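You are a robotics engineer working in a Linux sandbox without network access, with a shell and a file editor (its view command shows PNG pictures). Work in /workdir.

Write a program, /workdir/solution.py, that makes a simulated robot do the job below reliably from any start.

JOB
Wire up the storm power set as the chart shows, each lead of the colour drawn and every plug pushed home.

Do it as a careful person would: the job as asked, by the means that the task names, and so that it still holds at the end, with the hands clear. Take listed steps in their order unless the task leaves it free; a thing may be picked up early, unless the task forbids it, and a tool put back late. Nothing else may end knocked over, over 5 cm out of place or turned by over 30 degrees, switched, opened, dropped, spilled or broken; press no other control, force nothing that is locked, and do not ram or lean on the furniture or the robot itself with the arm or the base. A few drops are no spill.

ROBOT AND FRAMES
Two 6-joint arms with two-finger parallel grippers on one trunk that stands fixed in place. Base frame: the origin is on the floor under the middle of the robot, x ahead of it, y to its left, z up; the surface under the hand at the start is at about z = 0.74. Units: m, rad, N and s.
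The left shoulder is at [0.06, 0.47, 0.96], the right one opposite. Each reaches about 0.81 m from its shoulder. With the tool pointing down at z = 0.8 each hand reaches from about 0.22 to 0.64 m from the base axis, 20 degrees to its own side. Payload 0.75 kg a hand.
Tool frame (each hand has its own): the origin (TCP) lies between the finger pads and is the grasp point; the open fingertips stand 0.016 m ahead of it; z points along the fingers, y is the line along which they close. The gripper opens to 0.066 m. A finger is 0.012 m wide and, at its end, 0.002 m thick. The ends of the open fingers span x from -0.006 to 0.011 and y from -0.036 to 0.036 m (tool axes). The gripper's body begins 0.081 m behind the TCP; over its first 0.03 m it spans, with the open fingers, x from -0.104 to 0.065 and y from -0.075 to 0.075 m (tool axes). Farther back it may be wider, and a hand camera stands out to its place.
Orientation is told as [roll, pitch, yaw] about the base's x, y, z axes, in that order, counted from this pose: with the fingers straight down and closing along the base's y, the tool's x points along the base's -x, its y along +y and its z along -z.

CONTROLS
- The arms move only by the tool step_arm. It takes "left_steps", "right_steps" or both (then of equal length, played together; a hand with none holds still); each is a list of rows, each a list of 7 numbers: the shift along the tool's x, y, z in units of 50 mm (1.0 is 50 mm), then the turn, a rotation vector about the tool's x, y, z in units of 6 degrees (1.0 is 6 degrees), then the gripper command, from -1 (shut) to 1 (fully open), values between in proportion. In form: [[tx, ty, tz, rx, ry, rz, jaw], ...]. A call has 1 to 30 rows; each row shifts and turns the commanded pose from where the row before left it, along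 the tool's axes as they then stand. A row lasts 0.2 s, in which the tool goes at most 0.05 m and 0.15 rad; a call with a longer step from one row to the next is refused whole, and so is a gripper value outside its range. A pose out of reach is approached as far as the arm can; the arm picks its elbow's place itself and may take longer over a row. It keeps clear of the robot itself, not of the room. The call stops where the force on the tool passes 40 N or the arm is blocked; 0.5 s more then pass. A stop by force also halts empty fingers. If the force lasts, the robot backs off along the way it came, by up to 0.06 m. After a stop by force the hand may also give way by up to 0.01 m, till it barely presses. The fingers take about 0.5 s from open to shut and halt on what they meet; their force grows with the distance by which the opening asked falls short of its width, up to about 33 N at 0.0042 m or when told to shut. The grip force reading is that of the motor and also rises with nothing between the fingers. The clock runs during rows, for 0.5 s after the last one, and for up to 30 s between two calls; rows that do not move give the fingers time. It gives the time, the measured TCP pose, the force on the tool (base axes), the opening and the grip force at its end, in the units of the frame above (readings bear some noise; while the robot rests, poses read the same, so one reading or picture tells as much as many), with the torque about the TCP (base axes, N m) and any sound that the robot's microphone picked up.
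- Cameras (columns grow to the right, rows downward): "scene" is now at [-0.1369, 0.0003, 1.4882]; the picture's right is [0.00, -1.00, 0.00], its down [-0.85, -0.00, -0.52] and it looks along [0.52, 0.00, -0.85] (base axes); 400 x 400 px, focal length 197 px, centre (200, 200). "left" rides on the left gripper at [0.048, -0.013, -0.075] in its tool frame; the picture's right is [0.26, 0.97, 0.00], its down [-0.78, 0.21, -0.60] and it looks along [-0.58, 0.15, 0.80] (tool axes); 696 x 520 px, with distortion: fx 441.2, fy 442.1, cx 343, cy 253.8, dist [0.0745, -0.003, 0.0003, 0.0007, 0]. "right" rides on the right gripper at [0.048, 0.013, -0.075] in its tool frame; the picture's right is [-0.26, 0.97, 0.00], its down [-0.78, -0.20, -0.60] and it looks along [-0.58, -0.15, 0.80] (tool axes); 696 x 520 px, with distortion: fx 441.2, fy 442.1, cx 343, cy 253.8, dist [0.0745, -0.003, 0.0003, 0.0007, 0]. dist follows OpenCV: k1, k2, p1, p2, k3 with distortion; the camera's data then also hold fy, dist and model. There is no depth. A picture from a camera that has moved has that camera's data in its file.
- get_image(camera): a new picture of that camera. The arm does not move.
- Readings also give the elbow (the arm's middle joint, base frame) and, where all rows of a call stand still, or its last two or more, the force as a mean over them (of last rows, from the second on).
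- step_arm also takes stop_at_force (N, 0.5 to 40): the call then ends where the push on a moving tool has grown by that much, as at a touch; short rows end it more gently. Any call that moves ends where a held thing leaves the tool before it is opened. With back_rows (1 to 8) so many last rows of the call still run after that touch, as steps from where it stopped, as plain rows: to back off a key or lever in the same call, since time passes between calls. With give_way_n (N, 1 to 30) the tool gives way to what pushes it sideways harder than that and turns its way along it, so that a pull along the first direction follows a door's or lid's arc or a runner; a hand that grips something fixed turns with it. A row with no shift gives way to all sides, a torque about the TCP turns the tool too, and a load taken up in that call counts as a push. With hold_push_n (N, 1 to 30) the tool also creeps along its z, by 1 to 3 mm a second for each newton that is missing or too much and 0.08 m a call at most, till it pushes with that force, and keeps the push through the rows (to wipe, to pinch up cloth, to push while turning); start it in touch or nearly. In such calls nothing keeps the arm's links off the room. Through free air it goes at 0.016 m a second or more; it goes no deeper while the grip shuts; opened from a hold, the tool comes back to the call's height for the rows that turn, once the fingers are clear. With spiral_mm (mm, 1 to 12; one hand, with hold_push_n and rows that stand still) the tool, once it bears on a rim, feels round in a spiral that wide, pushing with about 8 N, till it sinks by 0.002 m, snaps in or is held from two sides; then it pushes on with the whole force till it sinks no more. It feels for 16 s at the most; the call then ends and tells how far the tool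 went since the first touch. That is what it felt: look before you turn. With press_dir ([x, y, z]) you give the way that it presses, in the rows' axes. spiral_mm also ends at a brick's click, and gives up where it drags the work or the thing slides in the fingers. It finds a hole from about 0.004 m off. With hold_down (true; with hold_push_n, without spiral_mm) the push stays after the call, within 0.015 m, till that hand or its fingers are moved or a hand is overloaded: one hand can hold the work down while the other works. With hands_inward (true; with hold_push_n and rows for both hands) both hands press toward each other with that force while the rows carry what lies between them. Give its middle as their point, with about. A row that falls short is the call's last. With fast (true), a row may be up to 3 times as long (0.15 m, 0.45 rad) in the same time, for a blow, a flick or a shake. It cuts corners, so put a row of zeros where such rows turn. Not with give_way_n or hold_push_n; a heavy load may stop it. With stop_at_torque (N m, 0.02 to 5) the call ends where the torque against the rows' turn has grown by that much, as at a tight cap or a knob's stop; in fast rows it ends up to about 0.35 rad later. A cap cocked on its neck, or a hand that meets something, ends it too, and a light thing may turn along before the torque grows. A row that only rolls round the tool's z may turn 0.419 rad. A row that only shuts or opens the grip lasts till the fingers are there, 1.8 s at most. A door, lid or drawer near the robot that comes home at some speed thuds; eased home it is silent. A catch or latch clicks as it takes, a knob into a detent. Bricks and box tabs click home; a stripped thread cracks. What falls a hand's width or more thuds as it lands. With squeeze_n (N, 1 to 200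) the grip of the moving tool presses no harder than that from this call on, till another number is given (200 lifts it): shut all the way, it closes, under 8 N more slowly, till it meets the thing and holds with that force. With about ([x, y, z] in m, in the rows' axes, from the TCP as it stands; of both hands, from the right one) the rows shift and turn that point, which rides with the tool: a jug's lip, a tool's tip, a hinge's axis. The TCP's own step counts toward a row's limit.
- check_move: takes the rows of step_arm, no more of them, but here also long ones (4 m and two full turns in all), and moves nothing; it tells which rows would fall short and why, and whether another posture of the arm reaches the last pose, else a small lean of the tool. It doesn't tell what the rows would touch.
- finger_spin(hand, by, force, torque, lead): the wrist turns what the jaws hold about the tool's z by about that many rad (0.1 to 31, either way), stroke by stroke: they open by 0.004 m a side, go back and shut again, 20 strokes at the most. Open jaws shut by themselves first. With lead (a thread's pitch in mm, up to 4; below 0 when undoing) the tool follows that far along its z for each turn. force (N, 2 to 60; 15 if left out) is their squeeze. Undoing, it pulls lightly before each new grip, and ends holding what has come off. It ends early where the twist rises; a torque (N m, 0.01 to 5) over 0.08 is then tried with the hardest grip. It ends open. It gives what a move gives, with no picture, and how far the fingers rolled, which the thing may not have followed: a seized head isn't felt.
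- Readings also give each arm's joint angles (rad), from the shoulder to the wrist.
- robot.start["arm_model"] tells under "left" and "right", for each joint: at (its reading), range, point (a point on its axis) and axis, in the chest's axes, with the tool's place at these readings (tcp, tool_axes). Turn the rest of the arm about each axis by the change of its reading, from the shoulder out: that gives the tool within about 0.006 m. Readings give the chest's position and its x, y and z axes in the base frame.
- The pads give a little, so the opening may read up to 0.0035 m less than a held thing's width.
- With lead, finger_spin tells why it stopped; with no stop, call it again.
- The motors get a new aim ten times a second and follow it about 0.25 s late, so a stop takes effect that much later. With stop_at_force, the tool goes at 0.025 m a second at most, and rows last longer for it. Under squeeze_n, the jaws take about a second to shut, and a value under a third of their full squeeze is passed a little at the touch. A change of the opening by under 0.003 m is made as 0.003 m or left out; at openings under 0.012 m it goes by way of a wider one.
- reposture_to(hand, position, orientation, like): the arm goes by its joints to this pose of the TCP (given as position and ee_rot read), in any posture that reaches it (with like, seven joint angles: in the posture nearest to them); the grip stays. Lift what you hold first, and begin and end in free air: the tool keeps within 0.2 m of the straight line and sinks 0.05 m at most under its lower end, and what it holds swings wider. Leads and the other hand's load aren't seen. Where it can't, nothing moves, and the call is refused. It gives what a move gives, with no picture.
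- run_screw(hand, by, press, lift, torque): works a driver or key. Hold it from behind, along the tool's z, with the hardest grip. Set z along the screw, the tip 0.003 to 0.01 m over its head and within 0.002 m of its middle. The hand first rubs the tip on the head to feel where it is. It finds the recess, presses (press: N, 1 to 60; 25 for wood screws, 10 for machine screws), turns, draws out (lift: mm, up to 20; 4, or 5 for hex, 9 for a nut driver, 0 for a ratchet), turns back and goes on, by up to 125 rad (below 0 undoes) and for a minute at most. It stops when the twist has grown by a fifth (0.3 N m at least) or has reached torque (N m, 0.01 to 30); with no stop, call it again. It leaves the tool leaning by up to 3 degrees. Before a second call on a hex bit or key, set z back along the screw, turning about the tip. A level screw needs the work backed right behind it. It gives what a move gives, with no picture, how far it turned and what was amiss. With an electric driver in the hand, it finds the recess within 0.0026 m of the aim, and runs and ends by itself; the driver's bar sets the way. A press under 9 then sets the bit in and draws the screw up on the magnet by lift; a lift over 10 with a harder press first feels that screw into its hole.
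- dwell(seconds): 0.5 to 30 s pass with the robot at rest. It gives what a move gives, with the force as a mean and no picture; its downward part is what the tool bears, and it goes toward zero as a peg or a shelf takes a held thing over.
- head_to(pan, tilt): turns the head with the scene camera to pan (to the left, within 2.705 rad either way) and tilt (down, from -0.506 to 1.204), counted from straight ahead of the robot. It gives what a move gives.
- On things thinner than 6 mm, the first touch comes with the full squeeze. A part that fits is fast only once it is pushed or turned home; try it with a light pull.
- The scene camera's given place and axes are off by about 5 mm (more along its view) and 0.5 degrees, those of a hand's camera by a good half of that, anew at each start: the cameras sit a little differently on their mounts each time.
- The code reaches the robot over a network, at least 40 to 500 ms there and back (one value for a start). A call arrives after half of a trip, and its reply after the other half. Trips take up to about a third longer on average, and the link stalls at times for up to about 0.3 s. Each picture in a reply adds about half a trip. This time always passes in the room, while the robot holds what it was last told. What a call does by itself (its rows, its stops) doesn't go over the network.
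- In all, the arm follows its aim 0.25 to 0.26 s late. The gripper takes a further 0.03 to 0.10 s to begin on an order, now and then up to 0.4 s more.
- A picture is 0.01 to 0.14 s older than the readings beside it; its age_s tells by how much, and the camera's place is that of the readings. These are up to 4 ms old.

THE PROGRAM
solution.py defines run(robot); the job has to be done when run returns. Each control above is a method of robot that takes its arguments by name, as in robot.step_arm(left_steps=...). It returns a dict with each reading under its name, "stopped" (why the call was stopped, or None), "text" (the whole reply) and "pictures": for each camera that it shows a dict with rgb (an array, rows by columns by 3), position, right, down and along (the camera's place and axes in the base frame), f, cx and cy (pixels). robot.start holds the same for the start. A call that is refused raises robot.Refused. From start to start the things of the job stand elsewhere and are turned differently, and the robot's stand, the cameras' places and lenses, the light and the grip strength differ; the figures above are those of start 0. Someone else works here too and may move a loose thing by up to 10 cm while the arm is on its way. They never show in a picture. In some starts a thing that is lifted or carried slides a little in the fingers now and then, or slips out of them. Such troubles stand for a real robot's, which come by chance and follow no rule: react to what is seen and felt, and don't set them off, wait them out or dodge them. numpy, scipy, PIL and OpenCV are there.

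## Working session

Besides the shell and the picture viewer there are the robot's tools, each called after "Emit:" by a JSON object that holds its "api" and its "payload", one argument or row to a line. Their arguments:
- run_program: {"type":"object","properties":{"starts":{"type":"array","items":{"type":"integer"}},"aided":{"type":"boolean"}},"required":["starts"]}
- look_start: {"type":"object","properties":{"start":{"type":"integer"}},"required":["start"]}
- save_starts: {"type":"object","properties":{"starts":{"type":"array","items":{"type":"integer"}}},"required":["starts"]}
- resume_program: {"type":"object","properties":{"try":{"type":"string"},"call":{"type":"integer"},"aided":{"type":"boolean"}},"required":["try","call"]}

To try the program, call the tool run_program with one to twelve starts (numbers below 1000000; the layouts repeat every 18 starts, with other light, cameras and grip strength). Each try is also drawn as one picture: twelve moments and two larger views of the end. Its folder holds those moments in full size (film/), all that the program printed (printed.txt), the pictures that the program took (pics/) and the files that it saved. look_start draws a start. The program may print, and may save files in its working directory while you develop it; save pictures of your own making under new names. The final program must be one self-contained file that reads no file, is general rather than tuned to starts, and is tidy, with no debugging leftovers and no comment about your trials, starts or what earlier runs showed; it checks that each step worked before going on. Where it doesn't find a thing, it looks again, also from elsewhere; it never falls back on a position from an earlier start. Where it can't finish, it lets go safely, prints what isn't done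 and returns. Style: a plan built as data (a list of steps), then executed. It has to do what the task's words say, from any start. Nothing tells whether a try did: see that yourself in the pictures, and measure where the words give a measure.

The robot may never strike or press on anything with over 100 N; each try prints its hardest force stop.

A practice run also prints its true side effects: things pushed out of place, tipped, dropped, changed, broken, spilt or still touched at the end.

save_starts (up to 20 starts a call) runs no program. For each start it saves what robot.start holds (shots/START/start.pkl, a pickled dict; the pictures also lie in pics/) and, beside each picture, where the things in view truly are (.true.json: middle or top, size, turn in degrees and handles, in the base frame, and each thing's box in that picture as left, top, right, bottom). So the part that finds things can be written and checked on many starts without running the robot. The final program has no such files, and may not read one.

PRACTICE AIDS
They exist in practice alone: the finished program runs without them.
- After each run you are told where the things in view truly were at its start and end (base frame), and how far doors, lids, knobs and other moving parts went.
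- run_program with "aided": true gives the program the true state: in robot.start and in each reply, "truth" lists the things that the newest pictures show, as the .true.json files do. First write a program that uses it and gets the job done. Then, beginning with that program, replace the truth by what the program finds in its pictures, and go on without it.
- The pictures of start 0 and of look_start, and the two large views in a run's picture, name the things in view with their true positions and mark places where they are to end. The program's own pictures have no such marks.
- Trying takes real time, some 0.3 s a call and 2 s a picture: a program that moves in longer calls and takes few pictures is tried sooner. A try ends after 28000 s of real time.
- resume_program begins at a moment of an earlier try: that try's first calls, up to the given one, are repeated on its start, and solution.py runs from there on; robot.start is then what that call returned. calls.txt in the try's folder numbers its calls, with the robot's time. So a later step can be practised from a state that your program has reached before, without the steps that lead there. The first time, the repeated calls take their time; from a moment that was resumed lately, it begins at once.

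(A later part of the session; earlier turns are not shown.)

View /workdir/v/a.png

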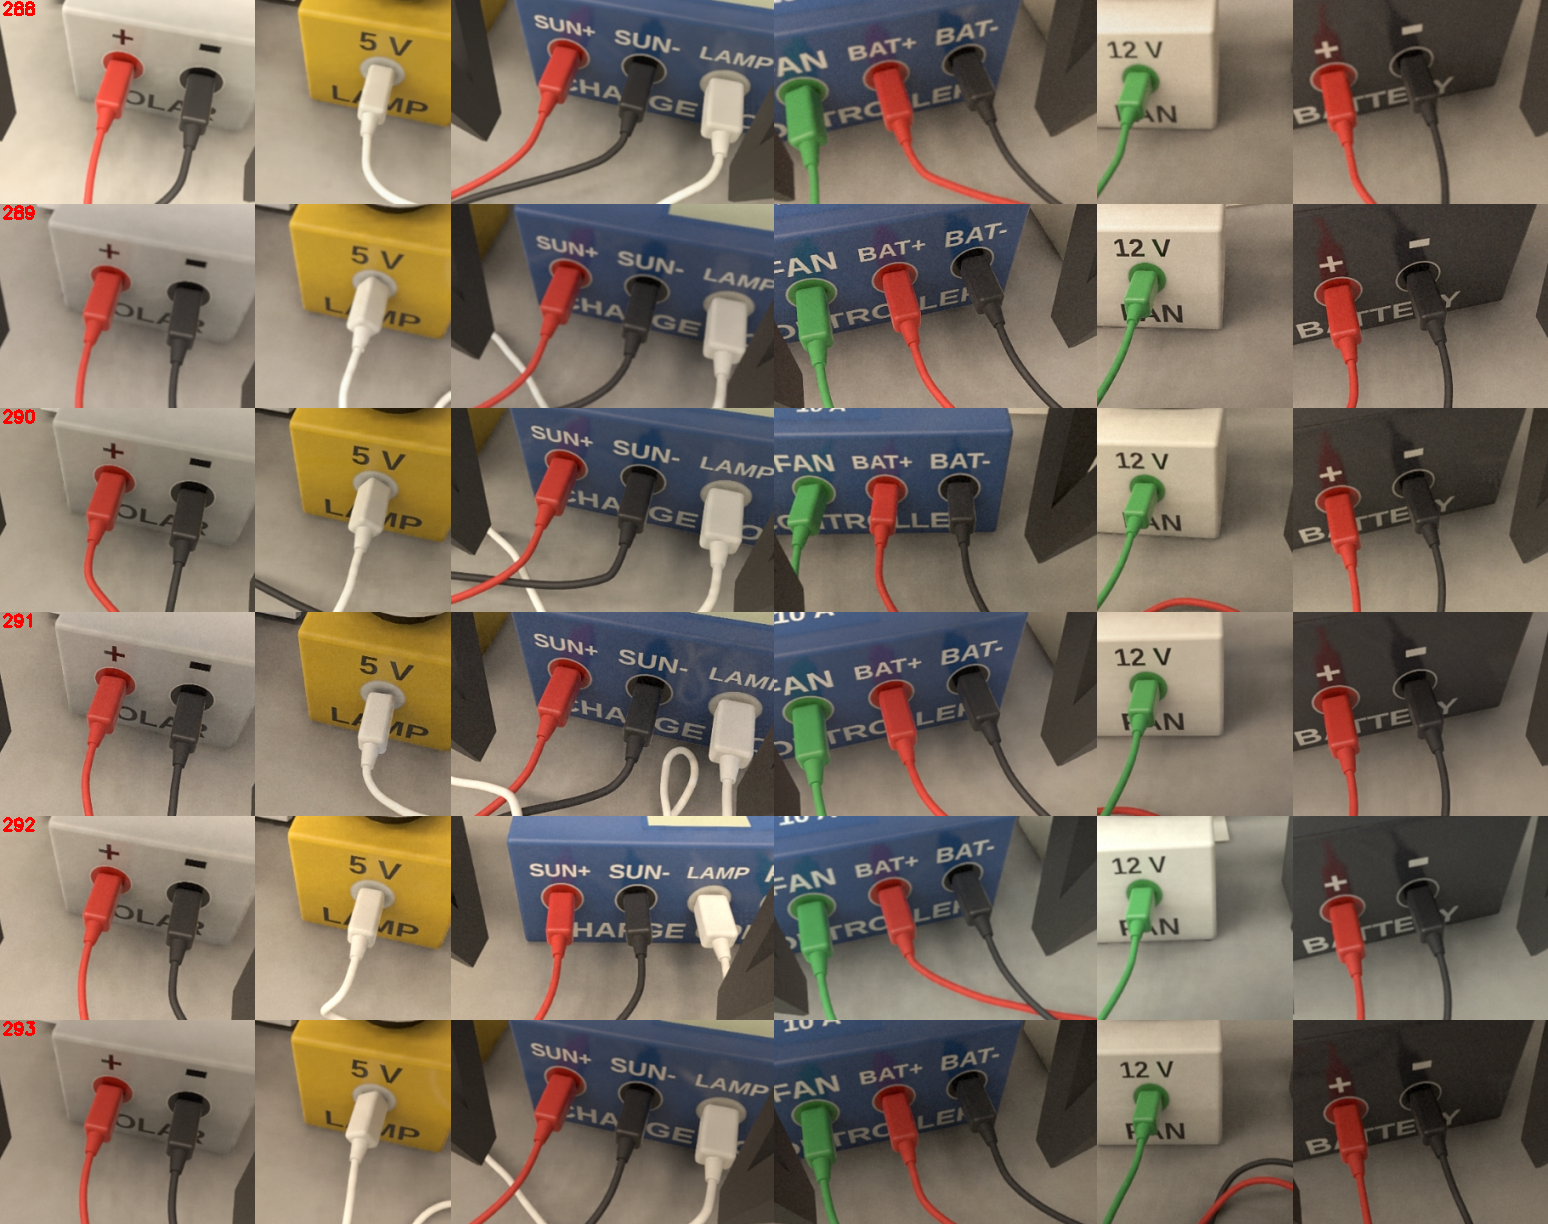

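View /workdir/v/b.png

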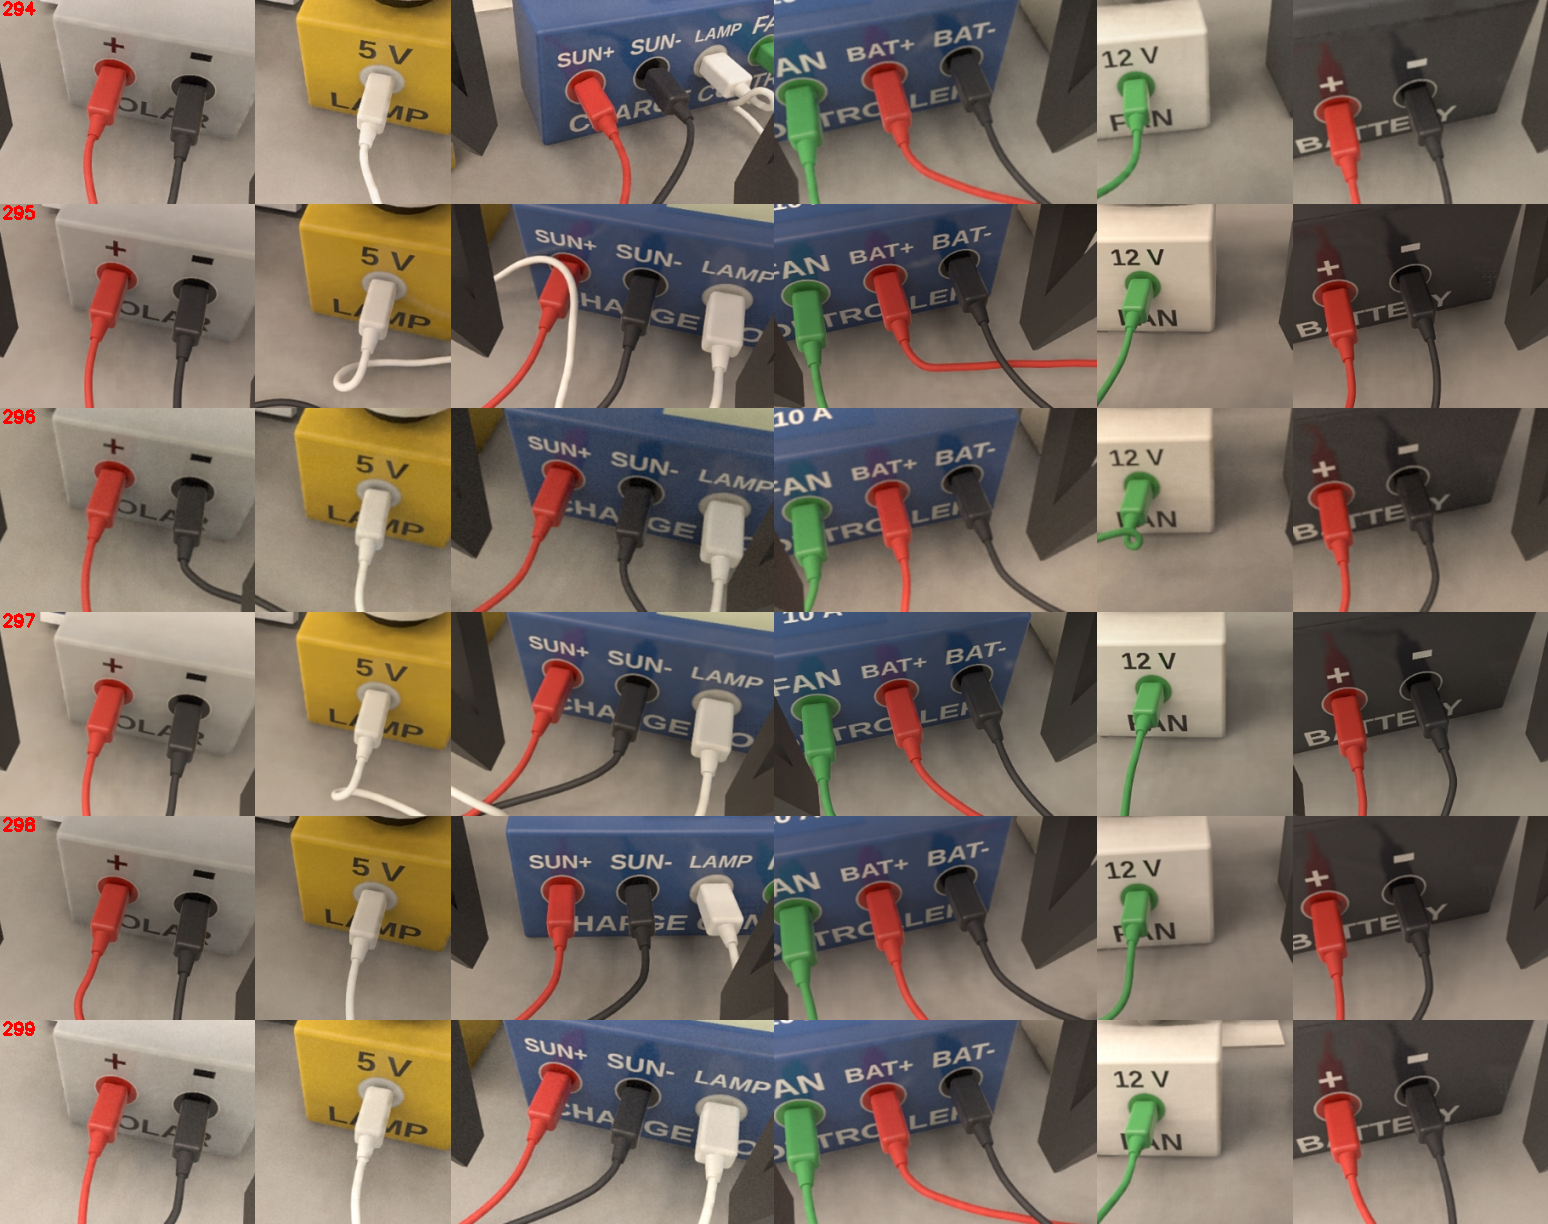

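```bash
cd /workdir && cmp solution.py solution_043.py && wc -l solution.py && python3 -m py_compile solution.py && echo ok && grep -n -i -E "open\(|pickle|np\.load|imread|imwrite|truth|trial|start [0-9]|run 0" solution.py | head
```

```text
1973 solution.py
ok
```

```bash
cd /workdir && sed -n 1,220p solution.py
```

```text
"""Wires up the storm power set as its chart shows.

The scene camera finds the row of devices. The hand cameras then measure the sockets, which also
calibrates the arms, and find the loose plugs. Each plug is picked up, measured in the fingers, led
to its socket by sight and pushed until it snaps home; at the end every socket is looked at again.
The plan is at the end of this file.
"""
from collections import namedtuple
from contextlib import suppress
from itertools import combinations, permutations, product

import cv2
import numpy as np
from numpy.linalg import norm
from scipy.linalg import block_diag
from scipy.spatial.transform import Rotation
from scipy.special import ndtr

# ---------------------------------------------------------------- rigid poses (4 x 4)

def rot(vector):
    return cv2.Rodrigues(np.asarray(vector, float))[0]


def rotvec(R):
    return Rotation.from_matrix(R).as_rotvec()


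def cross(a, b):
    return np.array([a[1] * b[2] - a[2] * b[1], a[2] * b[0] - a[0] * b[2], a[0] * b[1] - a[1] * b[0]])


def pose(p=(0, 0, 0), R=np.eye(3)):
    T = np.eye(4)
    T[:3, :3], T[:3, 3] = R, p
    return T


def nudge(x):
    """Pose from a shift and a rotation vector."""
    return pose(x[:3], rot(x[3:6]))


def turned(roll=0.0, pitch=0.0, yaw=0.0):
    return rot([0, 0, yaw]) @ rot([0, pitch, 0]) @ rot([roll, 0, 0])


def inverse(T):
    return pose(-T[:3, 3] @ T[:3, :3], T[:3, :3].T)


def carry(T, points):
    return np.asarray(points, float) @ T[:3, :3].T + T[:3, 3]


def shifted(T, by):
    return pose(T[:3, 3] + by, T[:3, :3])


def gap(A, B):
    """Shift and rotation vector, in base axes, that take B to A."""
    return np.r_[A[:3, 3] - B[:3, 3], rotvec(A[:3, :3] @ B[:3, :3].T)]


def blend(A, B, part):
    d = gap(B, A) * part
    return pose(A[:3, 3] + d[:3], rot(d[3:]) @ A[:3, :3])


def squared_up(M):
    u, _, vt = np.linalg.svd(M)
    return u @ vt


def wrap(angle):
    return (angle + np.pi) % (2 * np.pi) - np.pi


def heading(T):
    return np.arctan2(T[1, 0], T[0, 0])


DOWN = np.diag([-1.0, 1.0, -1.0])


def tool_pose(p, tilt=0.0, yaw=0.0, roll=0.0):
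    """Fingers down, their tips swung by tilt toward yaw, the hand leaning sideways by roll."""
    return pose(p, turned(roll, 0, yaw) @ rot([0, -tilt, 0]) @ DOWN)


# ---------------------------------------------------------------- kinematics

JOINTS = [0, 1, 3, 4, 5, 6]


class Chain:
    """One arm's joints: waist, shoulder, elbow and a wrist whose three axes meet."""

    def __init__(self, start, hand):
        model = start["arm_model"][hand]
        chest = pose(start["chest position"], squared_up(np.array(start["chest axes"]).T))
        self.zero = np.array(model["at"], float)[JOINTS]
        self.limits = np.array(model["range"], float)[JOINTS]
        self.points = carry(chest, model["point"])[JOINTS]
        axes = np.array(model["axis"], float)[JOINTS] @ chest[:3, :3].T
        self.axes = axes / np.linalg.norm(axes, axis=1, keepdims=True)
        self.tool = chest @ pose(model["tcp"], squared_up(np.array(model["tool_axes"]).T))
        self.wrist = carry(inverse(self.tool), self.points[4])

    def forward(self, q, jacobian=False):
        R, t, points, axes = np.eye(3), np.zeros(3), [], []
        for point, axis, angle in zip(self.points, self.axes, q - self.zero):
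            points.append(R @ point + t)
            axes.append(R @ axis)
            R = R @ rot(axis * angle)
            t = points[-1] - R @ point
        T = pose(t, R) @ self.tool
        if not jacobian:
            return T
        return T, np.vstack([cross(np.transpose(axes), (T[:3, 3] - points).T), np.transpose(axes)])

    def refine(self, T, q, rounds=4, damping=1e-7):
        """Joint angles near q that give the pose T."""
        weight = np.array([1, 1, 1, 0.2, 0.2, 0.2])
        for _ in range(rounds):
            now, J = self.forward(q, True)
            J = J * weight[:, None]
            q = q + np.linalg.solve(J.T @ J + damping * np.eye(6), J.T @ (gap(T, now) * weight))
        return q

    def solve(self, T):
        """Joint angles for T with the elbow up and the wrist bent down; None out of reach."""
        def angle(axis, a, b):
            return np.arctan2(axis @ cross(a, b), a @ b - (a @ axis) * (b @ axis))

        a, (_, shoulder, elbow, _, wrist, _) = self.axes, self.points
        upper, fore, goal = elbow - shoulder, wrist - elbow, carry(T, self.wrist) - shoulder
        cosine = (goal @ goal - upper @ upper - fore @ fore) / (2 * norm(upper) * norm(fore))
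        if abs(cosine) > 0.995:
            return None
        d = np.zeros(6)
        d[0] = angle(a[0], wrist - shoulder, goal)
        d[2] = np.arccos(cosine) - angle(a[2], upper, fore)
        d[1] = angle(a[1], upper + rot(a[2] * d[2]) @ fore, rot(-a[0] * d[0]) @ goal)
        rest = (rot(a[0] * d[0]) @ rot(a[1] * d[1]) @ rot(a[2] * d[2])).T @ T[:3, :3] @ self.tool[:3, :3].T
        last = rest @ a[5]
        d[3] = angle(a[3], a[5], last)
        d[4] = angle(a[4], a[5], rot(-a[3] * d[3]) @ last)
        d[5] = angle(a[5], a[4], (rot(a[3] * d[3]) @ rot(a[4] * d[4])).T @ rest @ a[4])
        return wrap(self.zero + d)

    def margin(self, q):
        return min(np.min(q - self.limits[:, 0]), np.min(self.limits[:, 1] - q))


# ---------------------------------------------------------------- the power set

# Row axes: origin amid the controller's sockets, x into the devices, y to the left, z up.
Socket = namedtuple("Socket", "device y colour kind")
SOCKETS = {
    "solar +": Socket("solar", 0.405, "red", "banana"),
    "solar -": Socket("solar", 0.365, "black", "banana"),
    "lamp": Socket("lamp", 0.215, "white", "barrel"),
    "SUN+": Socket("controller", 0.10, "red", "banana"),
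    "SUN-": Socket("controller", 0.06, "black", "banana"),
    "LAMP": Socket("controller", 0.02, "white", "usb"),
    "FAN": Socket("controller", -0.02, "green", "barrel"),
    "BAT+": Socket("controller", -0.06, "red", "banana"),
    "BAT-": Socket("controller", -0.10, "black", "banana"),
    "fan": Socket("fan", -0.215, "green", "barrel"),
    "battery +": Socket("battery", -0.365, "red", "banana"),
    "battery -": Socket("battery", -0.405, "black", "banana"),
}
# Of two leads of one colour, one belongs to the left side (1) and one to the right (-1).
Lead = namedtuple("Lead", "colour ends side")
LEADS = [Lead("red", ("SUN+", "solar +"), 1), Lead("black", ("SUN-", "solar -"), 1),
         Lead("white", ("LAMP", "lamp"), 0), Lead("green", ("FAN", "fan"), 0),
         Lead("red", ("BAT+", "battery +"), -1), Lead("black", ("BAT-", "battery -"), -1)]
UNIQUE = [name for lead in LEADS for name in lead.ends if lead.side == 0]
LEAD_OF = {name: lead for lead in LEADS for name in lead.ends}
LEAD_SPAN = 0.38
SOCKET_HEIGHT = 0.04
TABLE_Z = 0.74
TABLE_SPAN = (-0.33, 0.06), (-0.62, 0.62)
PAINT = {"red": (200, 40, 35), "black": (35, 35, 35), "white": (215, 215, 210), "green": (55, 150, 65),
         "solar": (160, 162, 158), "lamp": (195, 150, 20), "controller": (40, 65, 115),
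         "fan": (205, 200, 195), "battery": (45, 45, 48), "hole": (15, 15, 15)}

# Plug axes: origin amid the body's front face, x along the pin, z up.
Kind = namedtuple("Kind", "half_width pin_length pin_half_width pin_half_height")
KINDS = {"banana": Kind(0.0065, 0.016, 0.002, 0.002), "barrel": Kind(0.0065, 0.010, 0.00275, 0.00275),
         "usb": Kind(0.008, 0.009, 0.006, 0.00225)}
BODY_LENGTH, HALF_HEIGHT = 0.028, 0.0065
BODY_MIDDLE = np.array([-BODY_LENGTH / 2, 0, 0])

# One finger (tool axes, y counted from its pad).
FINGER = np.array([[-0.007, 0, 0.017], [0.007, 0, 0.017], [-0.007, 0.003, 0.017], [0.007, 0.003, 0.017],
                   [-0.022, 0.005, -0.06], [0.027, 0.005, -0.06], [-0.022, 0.03, -0.06], [0.027, 0.03, -0.06]])

# Boxes round the devices: x from, to, y from, to, top (row axes).
DEVICES = np.array([
    [0, 0.045, 0.333, 0.437, 0.034], [0.085, 0.25, 0.28, 0.49, 0.19],
    [0, 0.07, 0.173, 0.257, 0.033], [0.002, 0.07, 0.195, 0.235, 0.13], [0.012, 0.06, 0.181, 0.249, 0.13],
    [0, 0.06, -0.124, 0.124, 0.039], [0.1, 0.35, -0.35, 0.35, 0.36],
    [0, 0.07, -0.257, -0.173, 0.033], [0.016, 0.06, -0.277, -0.153, 0.145], [0.016, 0.06, -0.26, -0.17, 0.17],
    [-0.001, 0.065, -0.462, -0.309, 0.064]])

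# Boxes round the gripper's rail, wrist, cameras and camera arm: from, to along the tool's x, y, z.
HAND_BOXES = [
    [-0.03, 0.03, -0.075, 0.075, -0.105, -0.078], [-0.035, 0.035, -0.035, 0.035, -0.23, -0.105],
    [0.03, 0.065, -0.03, 0.03, -0.1, -0.072], [-0.104, -0.06, -0.025, 0.025, -0.14, -0.099],
    [-0.115, -0.104, -0.025, 0.025, -0.143, -0.12], [-0.06, -0.035, -0.025, 0.025, -0.135, -0.105]]


# ---------------------------------------------------------------- pictures

class View:
    """One picture with its lens; T is the camera's pose in the base frame."""

    def __init__(self, picture):
```

Emit:
{"api": "run_program", "payload": {
  "starts": [300,301,302,303,304,305,306,307,308,309,310,311]
}}

```text
start 300: the program ran to its end; ended at 948 s after 500 calls; force stops 0; side effects: none; picture: runs/044_start300/film.png
truly, at the start (base frame, m): red lead middle [0.288, 0.216, 0.742]; red plug middle [0.343, 0.087, 0.746], turned -167.0 degrees; green lead middle [0.365, -0.155, 0.742]; black lead middle [0.367, 0.248, 0.742]; black plug middle [0.461, 0.144, 0.746], turned -147.0 degrees; black plug middle [0.421, 0.118, 0.746], turned -148.0 degrees; red lead middle [0.435, -0.474, 0.742]; red plug middle [0.409, -0.336, 0.746], turned 1.0 degrees; red plug middle [0.457, -0.335, 0.746], turned 1.0 degrees; white lead middle [0.436, -0.106, 0.742]; white plug middle [0.482, -0.214, 0.746], turned -169.0 degrees; white plug middle [0.435, -0.223, 0.746], turned -169.0 degrees; black lead middle [0.306, -0.394, 0.742]; black plug middle [0.339, -0.258, 0.746], turned -4.0 degrees; wiring chart middle [0.768, -0.068, 0.918], turned -94.0 degrees
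truly, at the end (base frame, m): red lead middle [0.425, 0.156, 0.756]; red plug middle [0.534, 0.305, 0.78], turned -90.0 degrees; green lead middle [0.427, -0.219, 0.761]; black lead middle [0.425, 0.108, 0.755]; black plug middle [0.534, 0.265, 0.78], turned -90.0 degrees; red lead middle [0.424, -0.314, 0.757]; red plug middle [0.533, -0.465, 0.78], turned -90.0 degrees; white lead middle [0.437, 0.022, 0.773]; black lead middle [0.423, -0.353, 0.758]; black plug middle [0.534, -0.505, 0.78], turned -90.0 degrees
All twelve plugs are home.

start 301: the program ran to its end; ended at 821 s after 449 calls; force stops 0; side effects: none; picture: runs/044_start301/film.png
truly, at the start (base frame, m): red lead middle [0.244, 0.241, 0.742]; red plug middle [0.239, 0.101, 0.746], turned -172.0 degrees; green lead middle [0.301, -0.234, 0.742]; black lead middle [0.469, 0.162, 0.742]; black plug middle [0.463, 0.019, 0.746], turned 144.0 degrees; black plug middle [0.424, 0.048, 0.746], turned 144.0 degrees; red lead middle [0.4, -0.469, 0.742]; red plug middle [0.376, -0.331, 0.746], turned 0.0 degrees; red plug middle [0.424, -0.331, 0.746], turned 0.0 degrees; white lead middle [0.444, -0.108, 0.742]; white plug middle [0.465, -0.224, 0.746], turned 178.0 degrees; white plug middle [0.417, -0.222, 0.746], turned 178.0 degrees; black lead middle [0.312, -0.49, 0.742]; black plug middle [0.289, -0.352, 0.746], turned -1.0 degrees; black plug middle [0.337, -0.352, 0.746], turned -1.0 degrees
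truly, at the end (base frame, m): red lead middle [0.376, 0.152, 0.754]; red plug middle [0.483, 0.305, 0.78], turned -90.0 degrees; green lead middle [0.39, -0.232, 0.771]; black lead middle [0.401, 0.133, 0.76]; black plug middle [0.484, 0.265, 0.78], turned -90.0 degrees; red lead middle [0.39, -0.344, 0.758]; red plug middle [0.484, -0.465, 0.78], turned -90.0 degrees; white lead middle [0.399, 0.013, 0.77]; black lead middle [0.373, -0.357, 0.758]; black plug middle [0.484, -0.505, 0.78], turned -90.0 degrees
All twelve plugs are home.

start 302: the program ran to its end; ended at 1054 s after 634 calls; force stops 0; side effects: none; picture: runs/044_start302/film.png
truly, at the start (base frame, m): red lead middle [0.324, 0.218, 0.742]; red plug middle [0.352, 0.08, 0.746], turned -178.0 degrees; red plug middle [0.304, 0.079, 0.746], turned -178.0 degrees; green lead middle [0.307, -0.151, 0.742]; green plug middle [0.295, -0.034, 0.746], turned -6.0 degrees; green plug middle [0.343, -0.04, 0.746], turned -6.0 degrees; black lead middle [0.492, 0.181, 0.742]; black plug middle [0.498, 0.038, 0.746], turned 162.0 degrees; black plug middle [0.453, 0.053, 0.746], turned 162.0 degrees; red lead middle [0.43, -0.395, 0.742]; red plug middle [0.394, -0.259, 0.746], turned 5.0 degrees; red plug middle [0.442, -0.255, 0.746], turned 5.0 degrees; white lead middle [0.414, -0.01, 0.742]; white plug middle [0.486, -0.103, 0.746], turned -154.0 degrees; white plug middle [0.442, -0.124, 0.746], turned -154.0 degrees; black lead middle [0.307, -0.447, 0.742]
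truly, at the end (base frame, m): red lead middle [0.424, 0.152, 0.758]; red plug middle [0.533, 0.305, 0.78], turned -90.0 degrees; green lead middle [0.428, -0.219, 0.759]; black lead middle [0.428, 0.111, 0.754]; black plug middle [0.534, 0.265, 0.78], turned -80.0 degrees; red lead middle [0.431, -0.321, 0.76]; red plug middle [0.533, -0.465, 0.78], turned -90.0 degrees; white lead middle [0.427, 0.017, 0.761]; black lead middle [0.423, -0.353, 0.759]; black plug middle [0.534, -0.505, 0.78], turned -90.0 degrees
All twelve plugs are home.

start 303: the program ran to its end; ended at 836 s after 475 calls; force stops 0; side effects: none; picture: runs/044_start303/film.png
truly, at the start (base frame, m): red lead middle [0.339, 0.24, 0.742]; red plug middle [0.353, 0.102, 0.746], turned 180.0 degrees; red plug middle [0.304, 0.103, 0.746], turned 175.0 degrees; green lead middle [0.347, -0.225, 0.742]; green plug middle [0.314, -0.142, 0.746], turned 27.0 degrees; green plug middle [0.357, -0.12, 0.746], turned 27.0 degrees; black lead middle [0.405, 0.246, 0.744]; black plug middle [0.494, 0.137, 0.746], turned -153.0 degrees; black plug middle [0.452, 0.114, 0.746], turned -155.0 degrees; red lead middle [0.516, -0.424, 0.742]; red plug middle [0.463, -0.311, 0.746], turned 38.0 degrees; red plug middle [0.5, -0.282, 0.746], turned 38.0 degrees; white lead middle [0.508, -0.085, 0.742]; white plug middle [0.509, -0.203, 0.746], turned 165.0 degrees; white plug middle [0.463, -0.191, 0.746], turned 165.0 degrees; black lead middle [0.343, -0.433, 0.742]
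truly, at the end (base frame, m): red lead middle [0.424, 0.154, 0.758]; red plug middle [0.534, 0.305, 0.78], turned -90.0 degrees; green lead middle [0.435, -0.206, 0.759]; black lead middle [0.434, 0.141, 0.758]; black plug middle [0.534, 0.265, 0.78], turned -90.0 degrees; red lead middle [0.467, -0.322, 0.759]; red plug middle [0.534, -0.465, 0.78], turned -90.0 degrees; white lead middle [0.469, 0.019, 0.77]; black lead middle [0.422, -0.353, 0.759]; black plug middle [0.534, -0.505, 0.78], turned -90.0 degrees
All twelve plugs are home.

start 304: the program ran to its end; ended at 944 s after 506 calls; force stops 0; side effects: none; picture: runs/044_start304/film.png
truly, at the start (base frame, m): red lead middle [0.267, 0.188, 0.74]; red plug middle [0.35, 0.075, 0.746], turned -153.0 degrees; red plug middle [0.307, 0.054, 0.746], turned -153.0 degrees; green lead middle [0.344, -0.21, 0.742]; green plug middle [0.321, -0.095, 0.746], turned 0.0 degrees; green plug middle [0.369, -0.095, 0.746], turned -1.0 degrees; black lead middle [0.497, 0.237, 0.742]; black plug middle [0.512, 0.095, 0.746], turned 165.0 degrees; black plug middle [0.466, 0.107, 0.746], turned 165.0 degrees; red lead middle [0.519, -0.378, 0.742]; red plug middle [0.479, -0.252, 0.746], turned 22.0 degrees; red plug middle [0.524, -0.234, 0.746], turned 22.0 degrees; white lead middle [0.482, 0.001, 0.742]; white plug middle [0.479, -0.116, 0.746], turned 166.0 degrees; white plug middle [0.432, -0.105, 0.746], turned 166.0 degrees; black lead middle [0.317, -0.458, 0.742]
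truly, at the end (base frame, m): red lead middle [0.425, 0.154, 0.756]; red plug middle [0.534, 0.305, 0.78], turned -90.0 degrees; green lead middle [0.434, -0.219, 0.766]; black lead middle [0.433, 0.114, 0.758]; black plug middle [0.533, 0.265, 0.78], turned -90.0 degrees; red lead middle [0.451, -0.356, 0.76]; red plug middle [0.532, -0.465, 0.78], turned -90.0 degrees; white lead middle [0.457, 0.026, 0.768]; black lead middle [0.422, -0.351, 0.761]; black plug middle [0.533, -0.505, 0.78], turned -90.0 degrees
All twelve plugs are home.

start 305: the program ran to its end; ended at 1103 s after 571 calls; force stops 0; side effects: none; picture: runs/044_start305/film.png
truly, at the start (base frame, m): red lead middle [0.41, 0.355, 0.742]; red plug middle [0.364, 0.223, 0.746], turned 151.0 degrees; green lead middle [0.35, 0.014, 0.742]; black lead middle [0.523, 0.367, 0.772]; black plug middle [0.496, 0.238, 0.746], turned 156.0 degrees; black plug middle [0.452, 0.258, 0.746], turned 156.0 degrees; red lead middle [0.472, -0.324, 0.742]; red plug middle [0.411, -0.204, 0.746], turned 27.0 degrees; red plug middle [0.453, -0.182, 0.746], turned 27.0 degrees; white lead middle [0.466, 0.142, 0.742]; white plug middle [0.429, 0.03, 0.746], turned 150.0 degrees; white plug middle [0.388, 0.054, 0.746], turned 150.0 degrees; black lead middle [0.344, -0.26, 0.742]; black plug middle [0.346, -0.12, 0.746], turned -11.0 degrees; black plug middle [0.394, -0.128, 0.746], turned -11.0 degrees
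truly, at the end (base frame, m): red lead middle [0.432, 0.31, 0.769]; red plug middle [0.533, 0.455, 0.78], turned -90.0 degrees; green lead middle [0.427, -0.066, 0.761]; black lead middle [0.436, 0.277, 0.77]; black plug middle [0.533, 0.415, 0.78], turned -90.0 degrees; red lead middle [0.437, -0.191, 0.76]; white lead middle [0.466, 0.172, 0.765]; black lead middle [0.423, -0.206, 0.759]
All twelve plugs are home.

start 306: the program ran to its end; ended at 923 s after 471 calls; force stops 0; side effects: none; picture: runs/044_start306/film.png
truly, at the start (base frame, m): red lead middle [0.294, 0.379, 0.742]; red plug middle [0.364, 0.257, 0.746], turned -160.0 degrees; red plug middle [0.319, 0.241, 0.746], turned -160.0 degrees; green lead middle [0.433, -0.106, 0.746]; green plug middle [0.434, 0.009, 0.746], turned -13.0 degrees; green plug middle [0.481, -0.002, 0.746], turned -13.0 degrees; black lead middle [0.476, 0.289, 0.742]; black plug middle [0.473, 0.145, 0.746], turned 159.0 degrees; black plug middle [0.428, 0.163, 0.746], turned 159.0 degrees; red lead middle [0.52, -0.404, 0.742]; red plug middle [0.479, -0.285, 0.746], turned 30.0 degrees; red plug middle [0.521, -0.26, 0.746], turned 30.0 degrees; white lead middle [0.4, -0.034, 0.742]; white plug middle [0.463, -0.133, 0.746], turned -159.0 degrees; white plug middle [0.418, -0.15, 0.746], turned -160.0 degrees; black lead middle [0.352, -0.366, 0.742]
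truly, at the end (base frame, m): red lead middle [0.428, 0.261, 0.757]; red plug middle [0.534, 0.405, 0.78], turned -90.0 degrees; green lead middle [0.427, -0.118, 0.761]; black lead middle [0.456, 0.252, 0.76]; black plug middle [0.534, 0.365, 0.78], turned -90.0 degrees; red lead middle [0.451, -0.212, 0.758]; white lead middle [0.43, 0.115, 0.755]; black lead middle [0.422, -0.252, 0.759]
All twelve plugs are home.

start 307: the program ran to its end; ended at 769 s after 432 calls; force stops 0; side effects: none; picture: runs/044_start307/film.png
truly, at the start (base frame, m): red lead middle [0.257, 0.387, 0.742]; red plug middle [0.326, 0.264, 0.746], turned -161.0 degrees; red plug middle [0.28, 0.249, 0.746], turned -161.0 degrees; green lead middle [0.297, -0.097, 0.742]; green plug middle [0.336, 0.014, 0.746], turned -7.0 degrees; black lead middle [0.393, 0.376, 0.742]; black plug middle [0.419, 0.238, 0.746], turned -179.0 degrees; black plug middle [0.371, 0.237, 0.746], turned -179.0 degrees; red lead middle [0.398, -0.321, 0.742]; red plug middle [0.391, -0.182, 0.746], turned -7.0 degrees; red plug middle [0.438, -0.187, 0.746], turned -7.0 degrees; white lead middle [0.454, 0.128, 0.742]; white plug middle [0.444, 0.009, 0.746], turned 158.0 degrees; white plug middle [0.399, 0.027, 0.746], turned 158.0 degrees; black lead middle [0.239, -0.284, 0.742]; wiring chart middle [0.724, -0.111, 0.918], turned -75.0 degrees
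truly, at the end (base frame, m): red lead middle [0.377, 0.26, 0.757]; red plug middle [0.483, 0.405, 0.78], turned -90.0 degrees; green lead middle [0.378, -0.123, 0.761]; black lead middle [0.381, 0.227, 0.762]; black plug middle [0.484, 0.365, 0.78], turned -89.0 degrees; red lead middle [0.378, -0.216, 0.759]; white lead middle [0.42, 0.115, 0.763]; black lead middle [0.373, -0.253, 0.758]
All twelve plugs are home.

start 308: the program ran to its end; ended at 1038 s after 473 calls; force stops 0; side effects: none; picture: runs/044_start308/film.png
truly, at the start (base frame, m): red lead middle [0.328, 0.359, 0.743]; red plug middle [0.307, 0.221, 0.746], turned -180.0 degrees; green lead middle [0.319, -0.009, 0.742]; green plug middle [0.377, 0.093, 0.746], turned -18.0 degrees; black lead middle [0.37, 0.348, 0.743]; black plug middle [0.448, 0.243, 0.746], turned -166.0 degrees; black plug middle [0.414, 0.207, 0.746], turned -152.0 degrees; red lead middle [0.491, -0.241, 0.742]; red plug middle [0.441, -0.111, 0.746], turned 11.0 degrees; red plug middle [0.488, -0.101, 0.746], turned 11.0 degrees; white lead middle [0.511, 0.125, 0.742]; white plug middle [0.493, 0.006, 0.746], turned 142.0 degrees; white plug middle [0.455, 0.036, 0.746], turned 142.0 degrees; black lead middle [0.328, -0.282, 0.742]; black plug middle [0.336, -0.142, 0.746], turned -13.0 degrees; black plug middle [0.383, -0.153, 0.746], turned -13.0 degrees
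truly, at the end (base frame, m): red lead middle [0.429, 0.31, 0.76]; red plug middle [0.533, 0.455, 0.78], turned -89.0 degrees; green lead middle [0.427, -0.069, 0.761]; black lead middle [0.476, 0.302, 0.768]; black plug middle [0.534, 0.415, 0.78], turned -90.0 degrees; red lead middle [0.464, -0.176, 0.76]; white lead middle [0.476, 0.186, 0.767]; black lead middle [0.423, -0.204, 0.759]
All twelve plugs are home.

start 309: the program ran to its end; ended at 883 s after 482 calls; force stops 0; side effects: none; picture: runs/044_start309/film.png
truly, at the start (base frame, m): red lead middle [0.242, 0.313, 0.742]; green lead middle [0.286, -0.044, 0.742]; black lead middle [0.331, 0.302, 0.742]; black plug middle [0.39, 0.175, 0.746], turned -165.0 degrees; red lead middle [0.461, -0.455, 0.742]; red plug middle [0.418, -0.336, 0.746], turned 29.0 degrees; red plug middle [0.46, -0.312, 0.746], turned 29.0 degrees; white lead middle [0.404, -0.037, 0.742]; white plug middle [0.449, -0.146, 0.746], turned -169.0 degrees; white plug middle [0.402, -0.154, 0.746], turned -169.0 degrees; black lead middle [0.328, -0.44, 0.742]; black plug middle [0.337, -0.3, 0.746], turned 6.0 degrees; wiring chart middle [0.723, 0.01, 0.918], turned -97.0 degrees
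truly, at the end (base frame, m): red lead middle [0.374, 0.206, 0.757]; red plug middle [0.484, 0.355, 0.78], turned -90.0 degrees; green lead middle [0.377, -0.171, 0.76]; black lead middle [0.383, 0.189, 0.758]; black plug middle [0.484, 0.315, 0.78], turned -90.0 degrees; red lead middle [0.412, -0.28, 0.764]; white lead middle [0.411, 0.072, 0.77]; black lead middle [0.373, -0.303, 0.759]
All twelve plugs are home.

start 310: the program ran to its end; ended at 1024 s after 554 calls; force stops 2, the hardest at 40 N; side effects: none; picture: runs/044_start310/film.png
truly, at the start (base frame, m): red lead middle [0.31, 0.305, 0.742]; red plug middle [0.336, 0.167, 0.746], turned -179.0 degrees; green lead middle [0.367, -0.073, 0.742]; green plug middle [0.382, 0.043, 0.746], turned 5.0 degrees; black lead middle [0.485, 0.255, 0.742]; black plug middle [0.497, 0.116, 0.746], turned 175.0 degrees; black plug middle [0.449, 0.12, 0.746], turned 175.0 degrees; red lead middle [0.438, -0.387, 0.742]; red plug middle [0.405, -0.251, 0.746], turned 4.0 degrees; red plug middle [0.453, -0.248, 0.746], turned 4.0 degrees; white lead middle [0.429, -0.01, 0.742]; white plug middle [0.459, -0.121, 0.746], turned -173.0 degrees; white plug middle [0.411, -0.127, 0.746], turned -173.0 degrees; black lead middle [0.309, -0.407, 0.742]; black plug middle [0.303, -0.267, 0.746], turned -7.0 degrees; black plug middle [0.35, -0.273, 0.746], turned -7.0 degrees
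truly, at the end (base frame, m): red lead middle [0.424, 0.211, 0.76]; red plug middle [0.534, 0.355, 0.78], turned -90.0 degrees; green lead middle [0.44, -0.164, 0.765]; black lead middle [0.453, 0.204, 0.762]; black plug middle [0.534, 0.315, 0.78], turned -90.0 degrees; red lead middle [0.449, -0.301, 0.758]; white lead middle [0.433, 0.081, 0.766]; black lead middle [0.444, -0.302, 0.765]
All twelve plugs are home.

start 311: the program ran to its end; ended at 778 s after 424 calls; force stops 0; side effects: none; picture: runs/044_start311/film.png
truly, at the start (base frame, m): red lead middle [0.241, 0.261, 0.742]; green lead middle [0.309, -0.08, 0.742]; green plug middle [0.321, 0.036, 0.746], turned 6.0 degrees; black lead middle [0.387, 0.335, 0.742]; black plug middle [0.457, 0.214, 0.746], turned -160.0 degrees; black plug middle [0.412, 0.197, 0.746], turned -160.0 degrees; red lead middle [0.451, -0.356, 0.743]; red plug middle [0.41, -0.227, 0.746], turned 13.0 degrees; red plug middle [0.457, -0.216, 0.746], turned 13.0 degrees; white lead middle [0.449, 0.095, 0.742]; white plug middle [0.43, -0.023, 0.746], turned 154.0 degrees; white plug middle [0.387, -0.002, 0.746], turned 154.0 degrees; black lead middle [0.4, -0.331, 0.742]; black plug middle [0.298, -0.234, 0.746], turned 36.0 degrees; black plug middle [0.337, -0.205, 0.746], turned 36.0 degrees
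truly, at the end (base frame, m): red lead middle [0.373, 0.203, 0.758]; red plug middle [0.483, 0.355, 0.78], turned -90.0 degrees; green lead middle [0.377, -0.173, 0.761]; black lead middle [0.373, 0.162, 0.757]; black plug middle [0.483, 0.315, 0.78], turned -90.0 degrees; red lead middle [0.419, -0.28, 0.759]; white lead middle [0.43, 0.09, 0.761]; black lead middle [0.429, -0.315, 0.761]
All twelve plugs are home.
```

```bash
cd /workdir && cat dev/v10.py && K=0.85 python3 dev/v10.py 044 300 301 302 303 304 305 && O=b K=0.85 python3 dev/v10.py 044 306 307 308 309 310 311 && ls -la v/a.png v/b.png
```

```text
# the last review's six pictures of final-build runs, cropped round the sockets, one row per run
import sys,os,glob,cv2,numpy as np
k=float(os.environ.get('K',0.72)); rows=[]
for a in sys.argv[2:]:
    run=glob.glob('/workdir/runs/%s_start%s'%(sys.argv[1],a))[0]
    fs=sorted(glob.glob(run+'/pics/*.png'),key=lambda f:int(os.path.basename(f).split('_')[0]))[-6:][::-1]
    row=[]
    for i,f in enumerate(fs):
        w=(150,115,190,190,115,150)[i]
        im=cv2.imread(f)[::-1,::-1][150:390,365-w:365+w]
        im=(255*(im/255.)**0.8).astype('uint8')
        row.append(cv2.resize(im,None,fx=k,fy=k,interpolation=cv2.INTER_AREA))
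    row=np.hstack(row).copy(); cv2.putText(row,a,(2,14),0,.55,(0,0,255),2); rows.append(row)
cv2.imwrite('/workdir/v/%s.png'%os.environ.get('O','a'),np.vstack(rows))
-rw-r--r-- 1 agent agent 2579767 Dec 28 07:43 v/a.png
-rw-r--r-- 1 agent agent 2498415 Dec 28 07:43 v/b.png
```

```bash
cd /workdir && grep -n -i -E "stop|force" runs/044_start310/calls.txt | head -20; head -5 runs/044_start310/calls.txt; cat runs/044_start310/printed.txt; cat dev/v9.py
```

```text
1 2.0 s reposture_to
2 4.0 s reposture_to
3 5.2 s head_to
4 5.2 s get_image
5 10.1 s step_arm
All twelve plugs are home.
# pictures of a final-build run by number
import sys,os,glob,cv2,numpy as np
k=float(os.environ.get('K',0.45)); C=int(os.environ.get('C',5)); ims=[]
for a in sys.argv[1:]:
    run,ns=a.split(':'); run='/workdir/runs/'+run.replace('s','_start')
    fs={int(os.path.basename(f).split('_')[0]):f for f in glob.glob(run+'/pics/*.png')}
    sel=[]
    for n in ns.split(','):
        if '-' in n: lo,hi=map(int,n.split('-')); sel+=[i for i in sorted(fs) if lo<=i<=hi]
        else: sel.append(int(n))
    for n in sel:
        im=cv2.resize(cv2.imread(fs[n])[::-1,::-1],(int(696*k),int(520*k)),interpolation=cv2.INTER_AREA).copy(); cv2.putText(im,run[-3:]+' '+os.path.basename(fs[n])[:-4],(2,14),0,.5,(0,255,255)); ims.append(im)
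while len(ims)%C: ims.append(ims[0]*0)
cv2.imwrite('/workdir/v/a.png',np.vstack([np.hstack(ims[j:j+C]) for j in range(0,len(ims),C)]))
```

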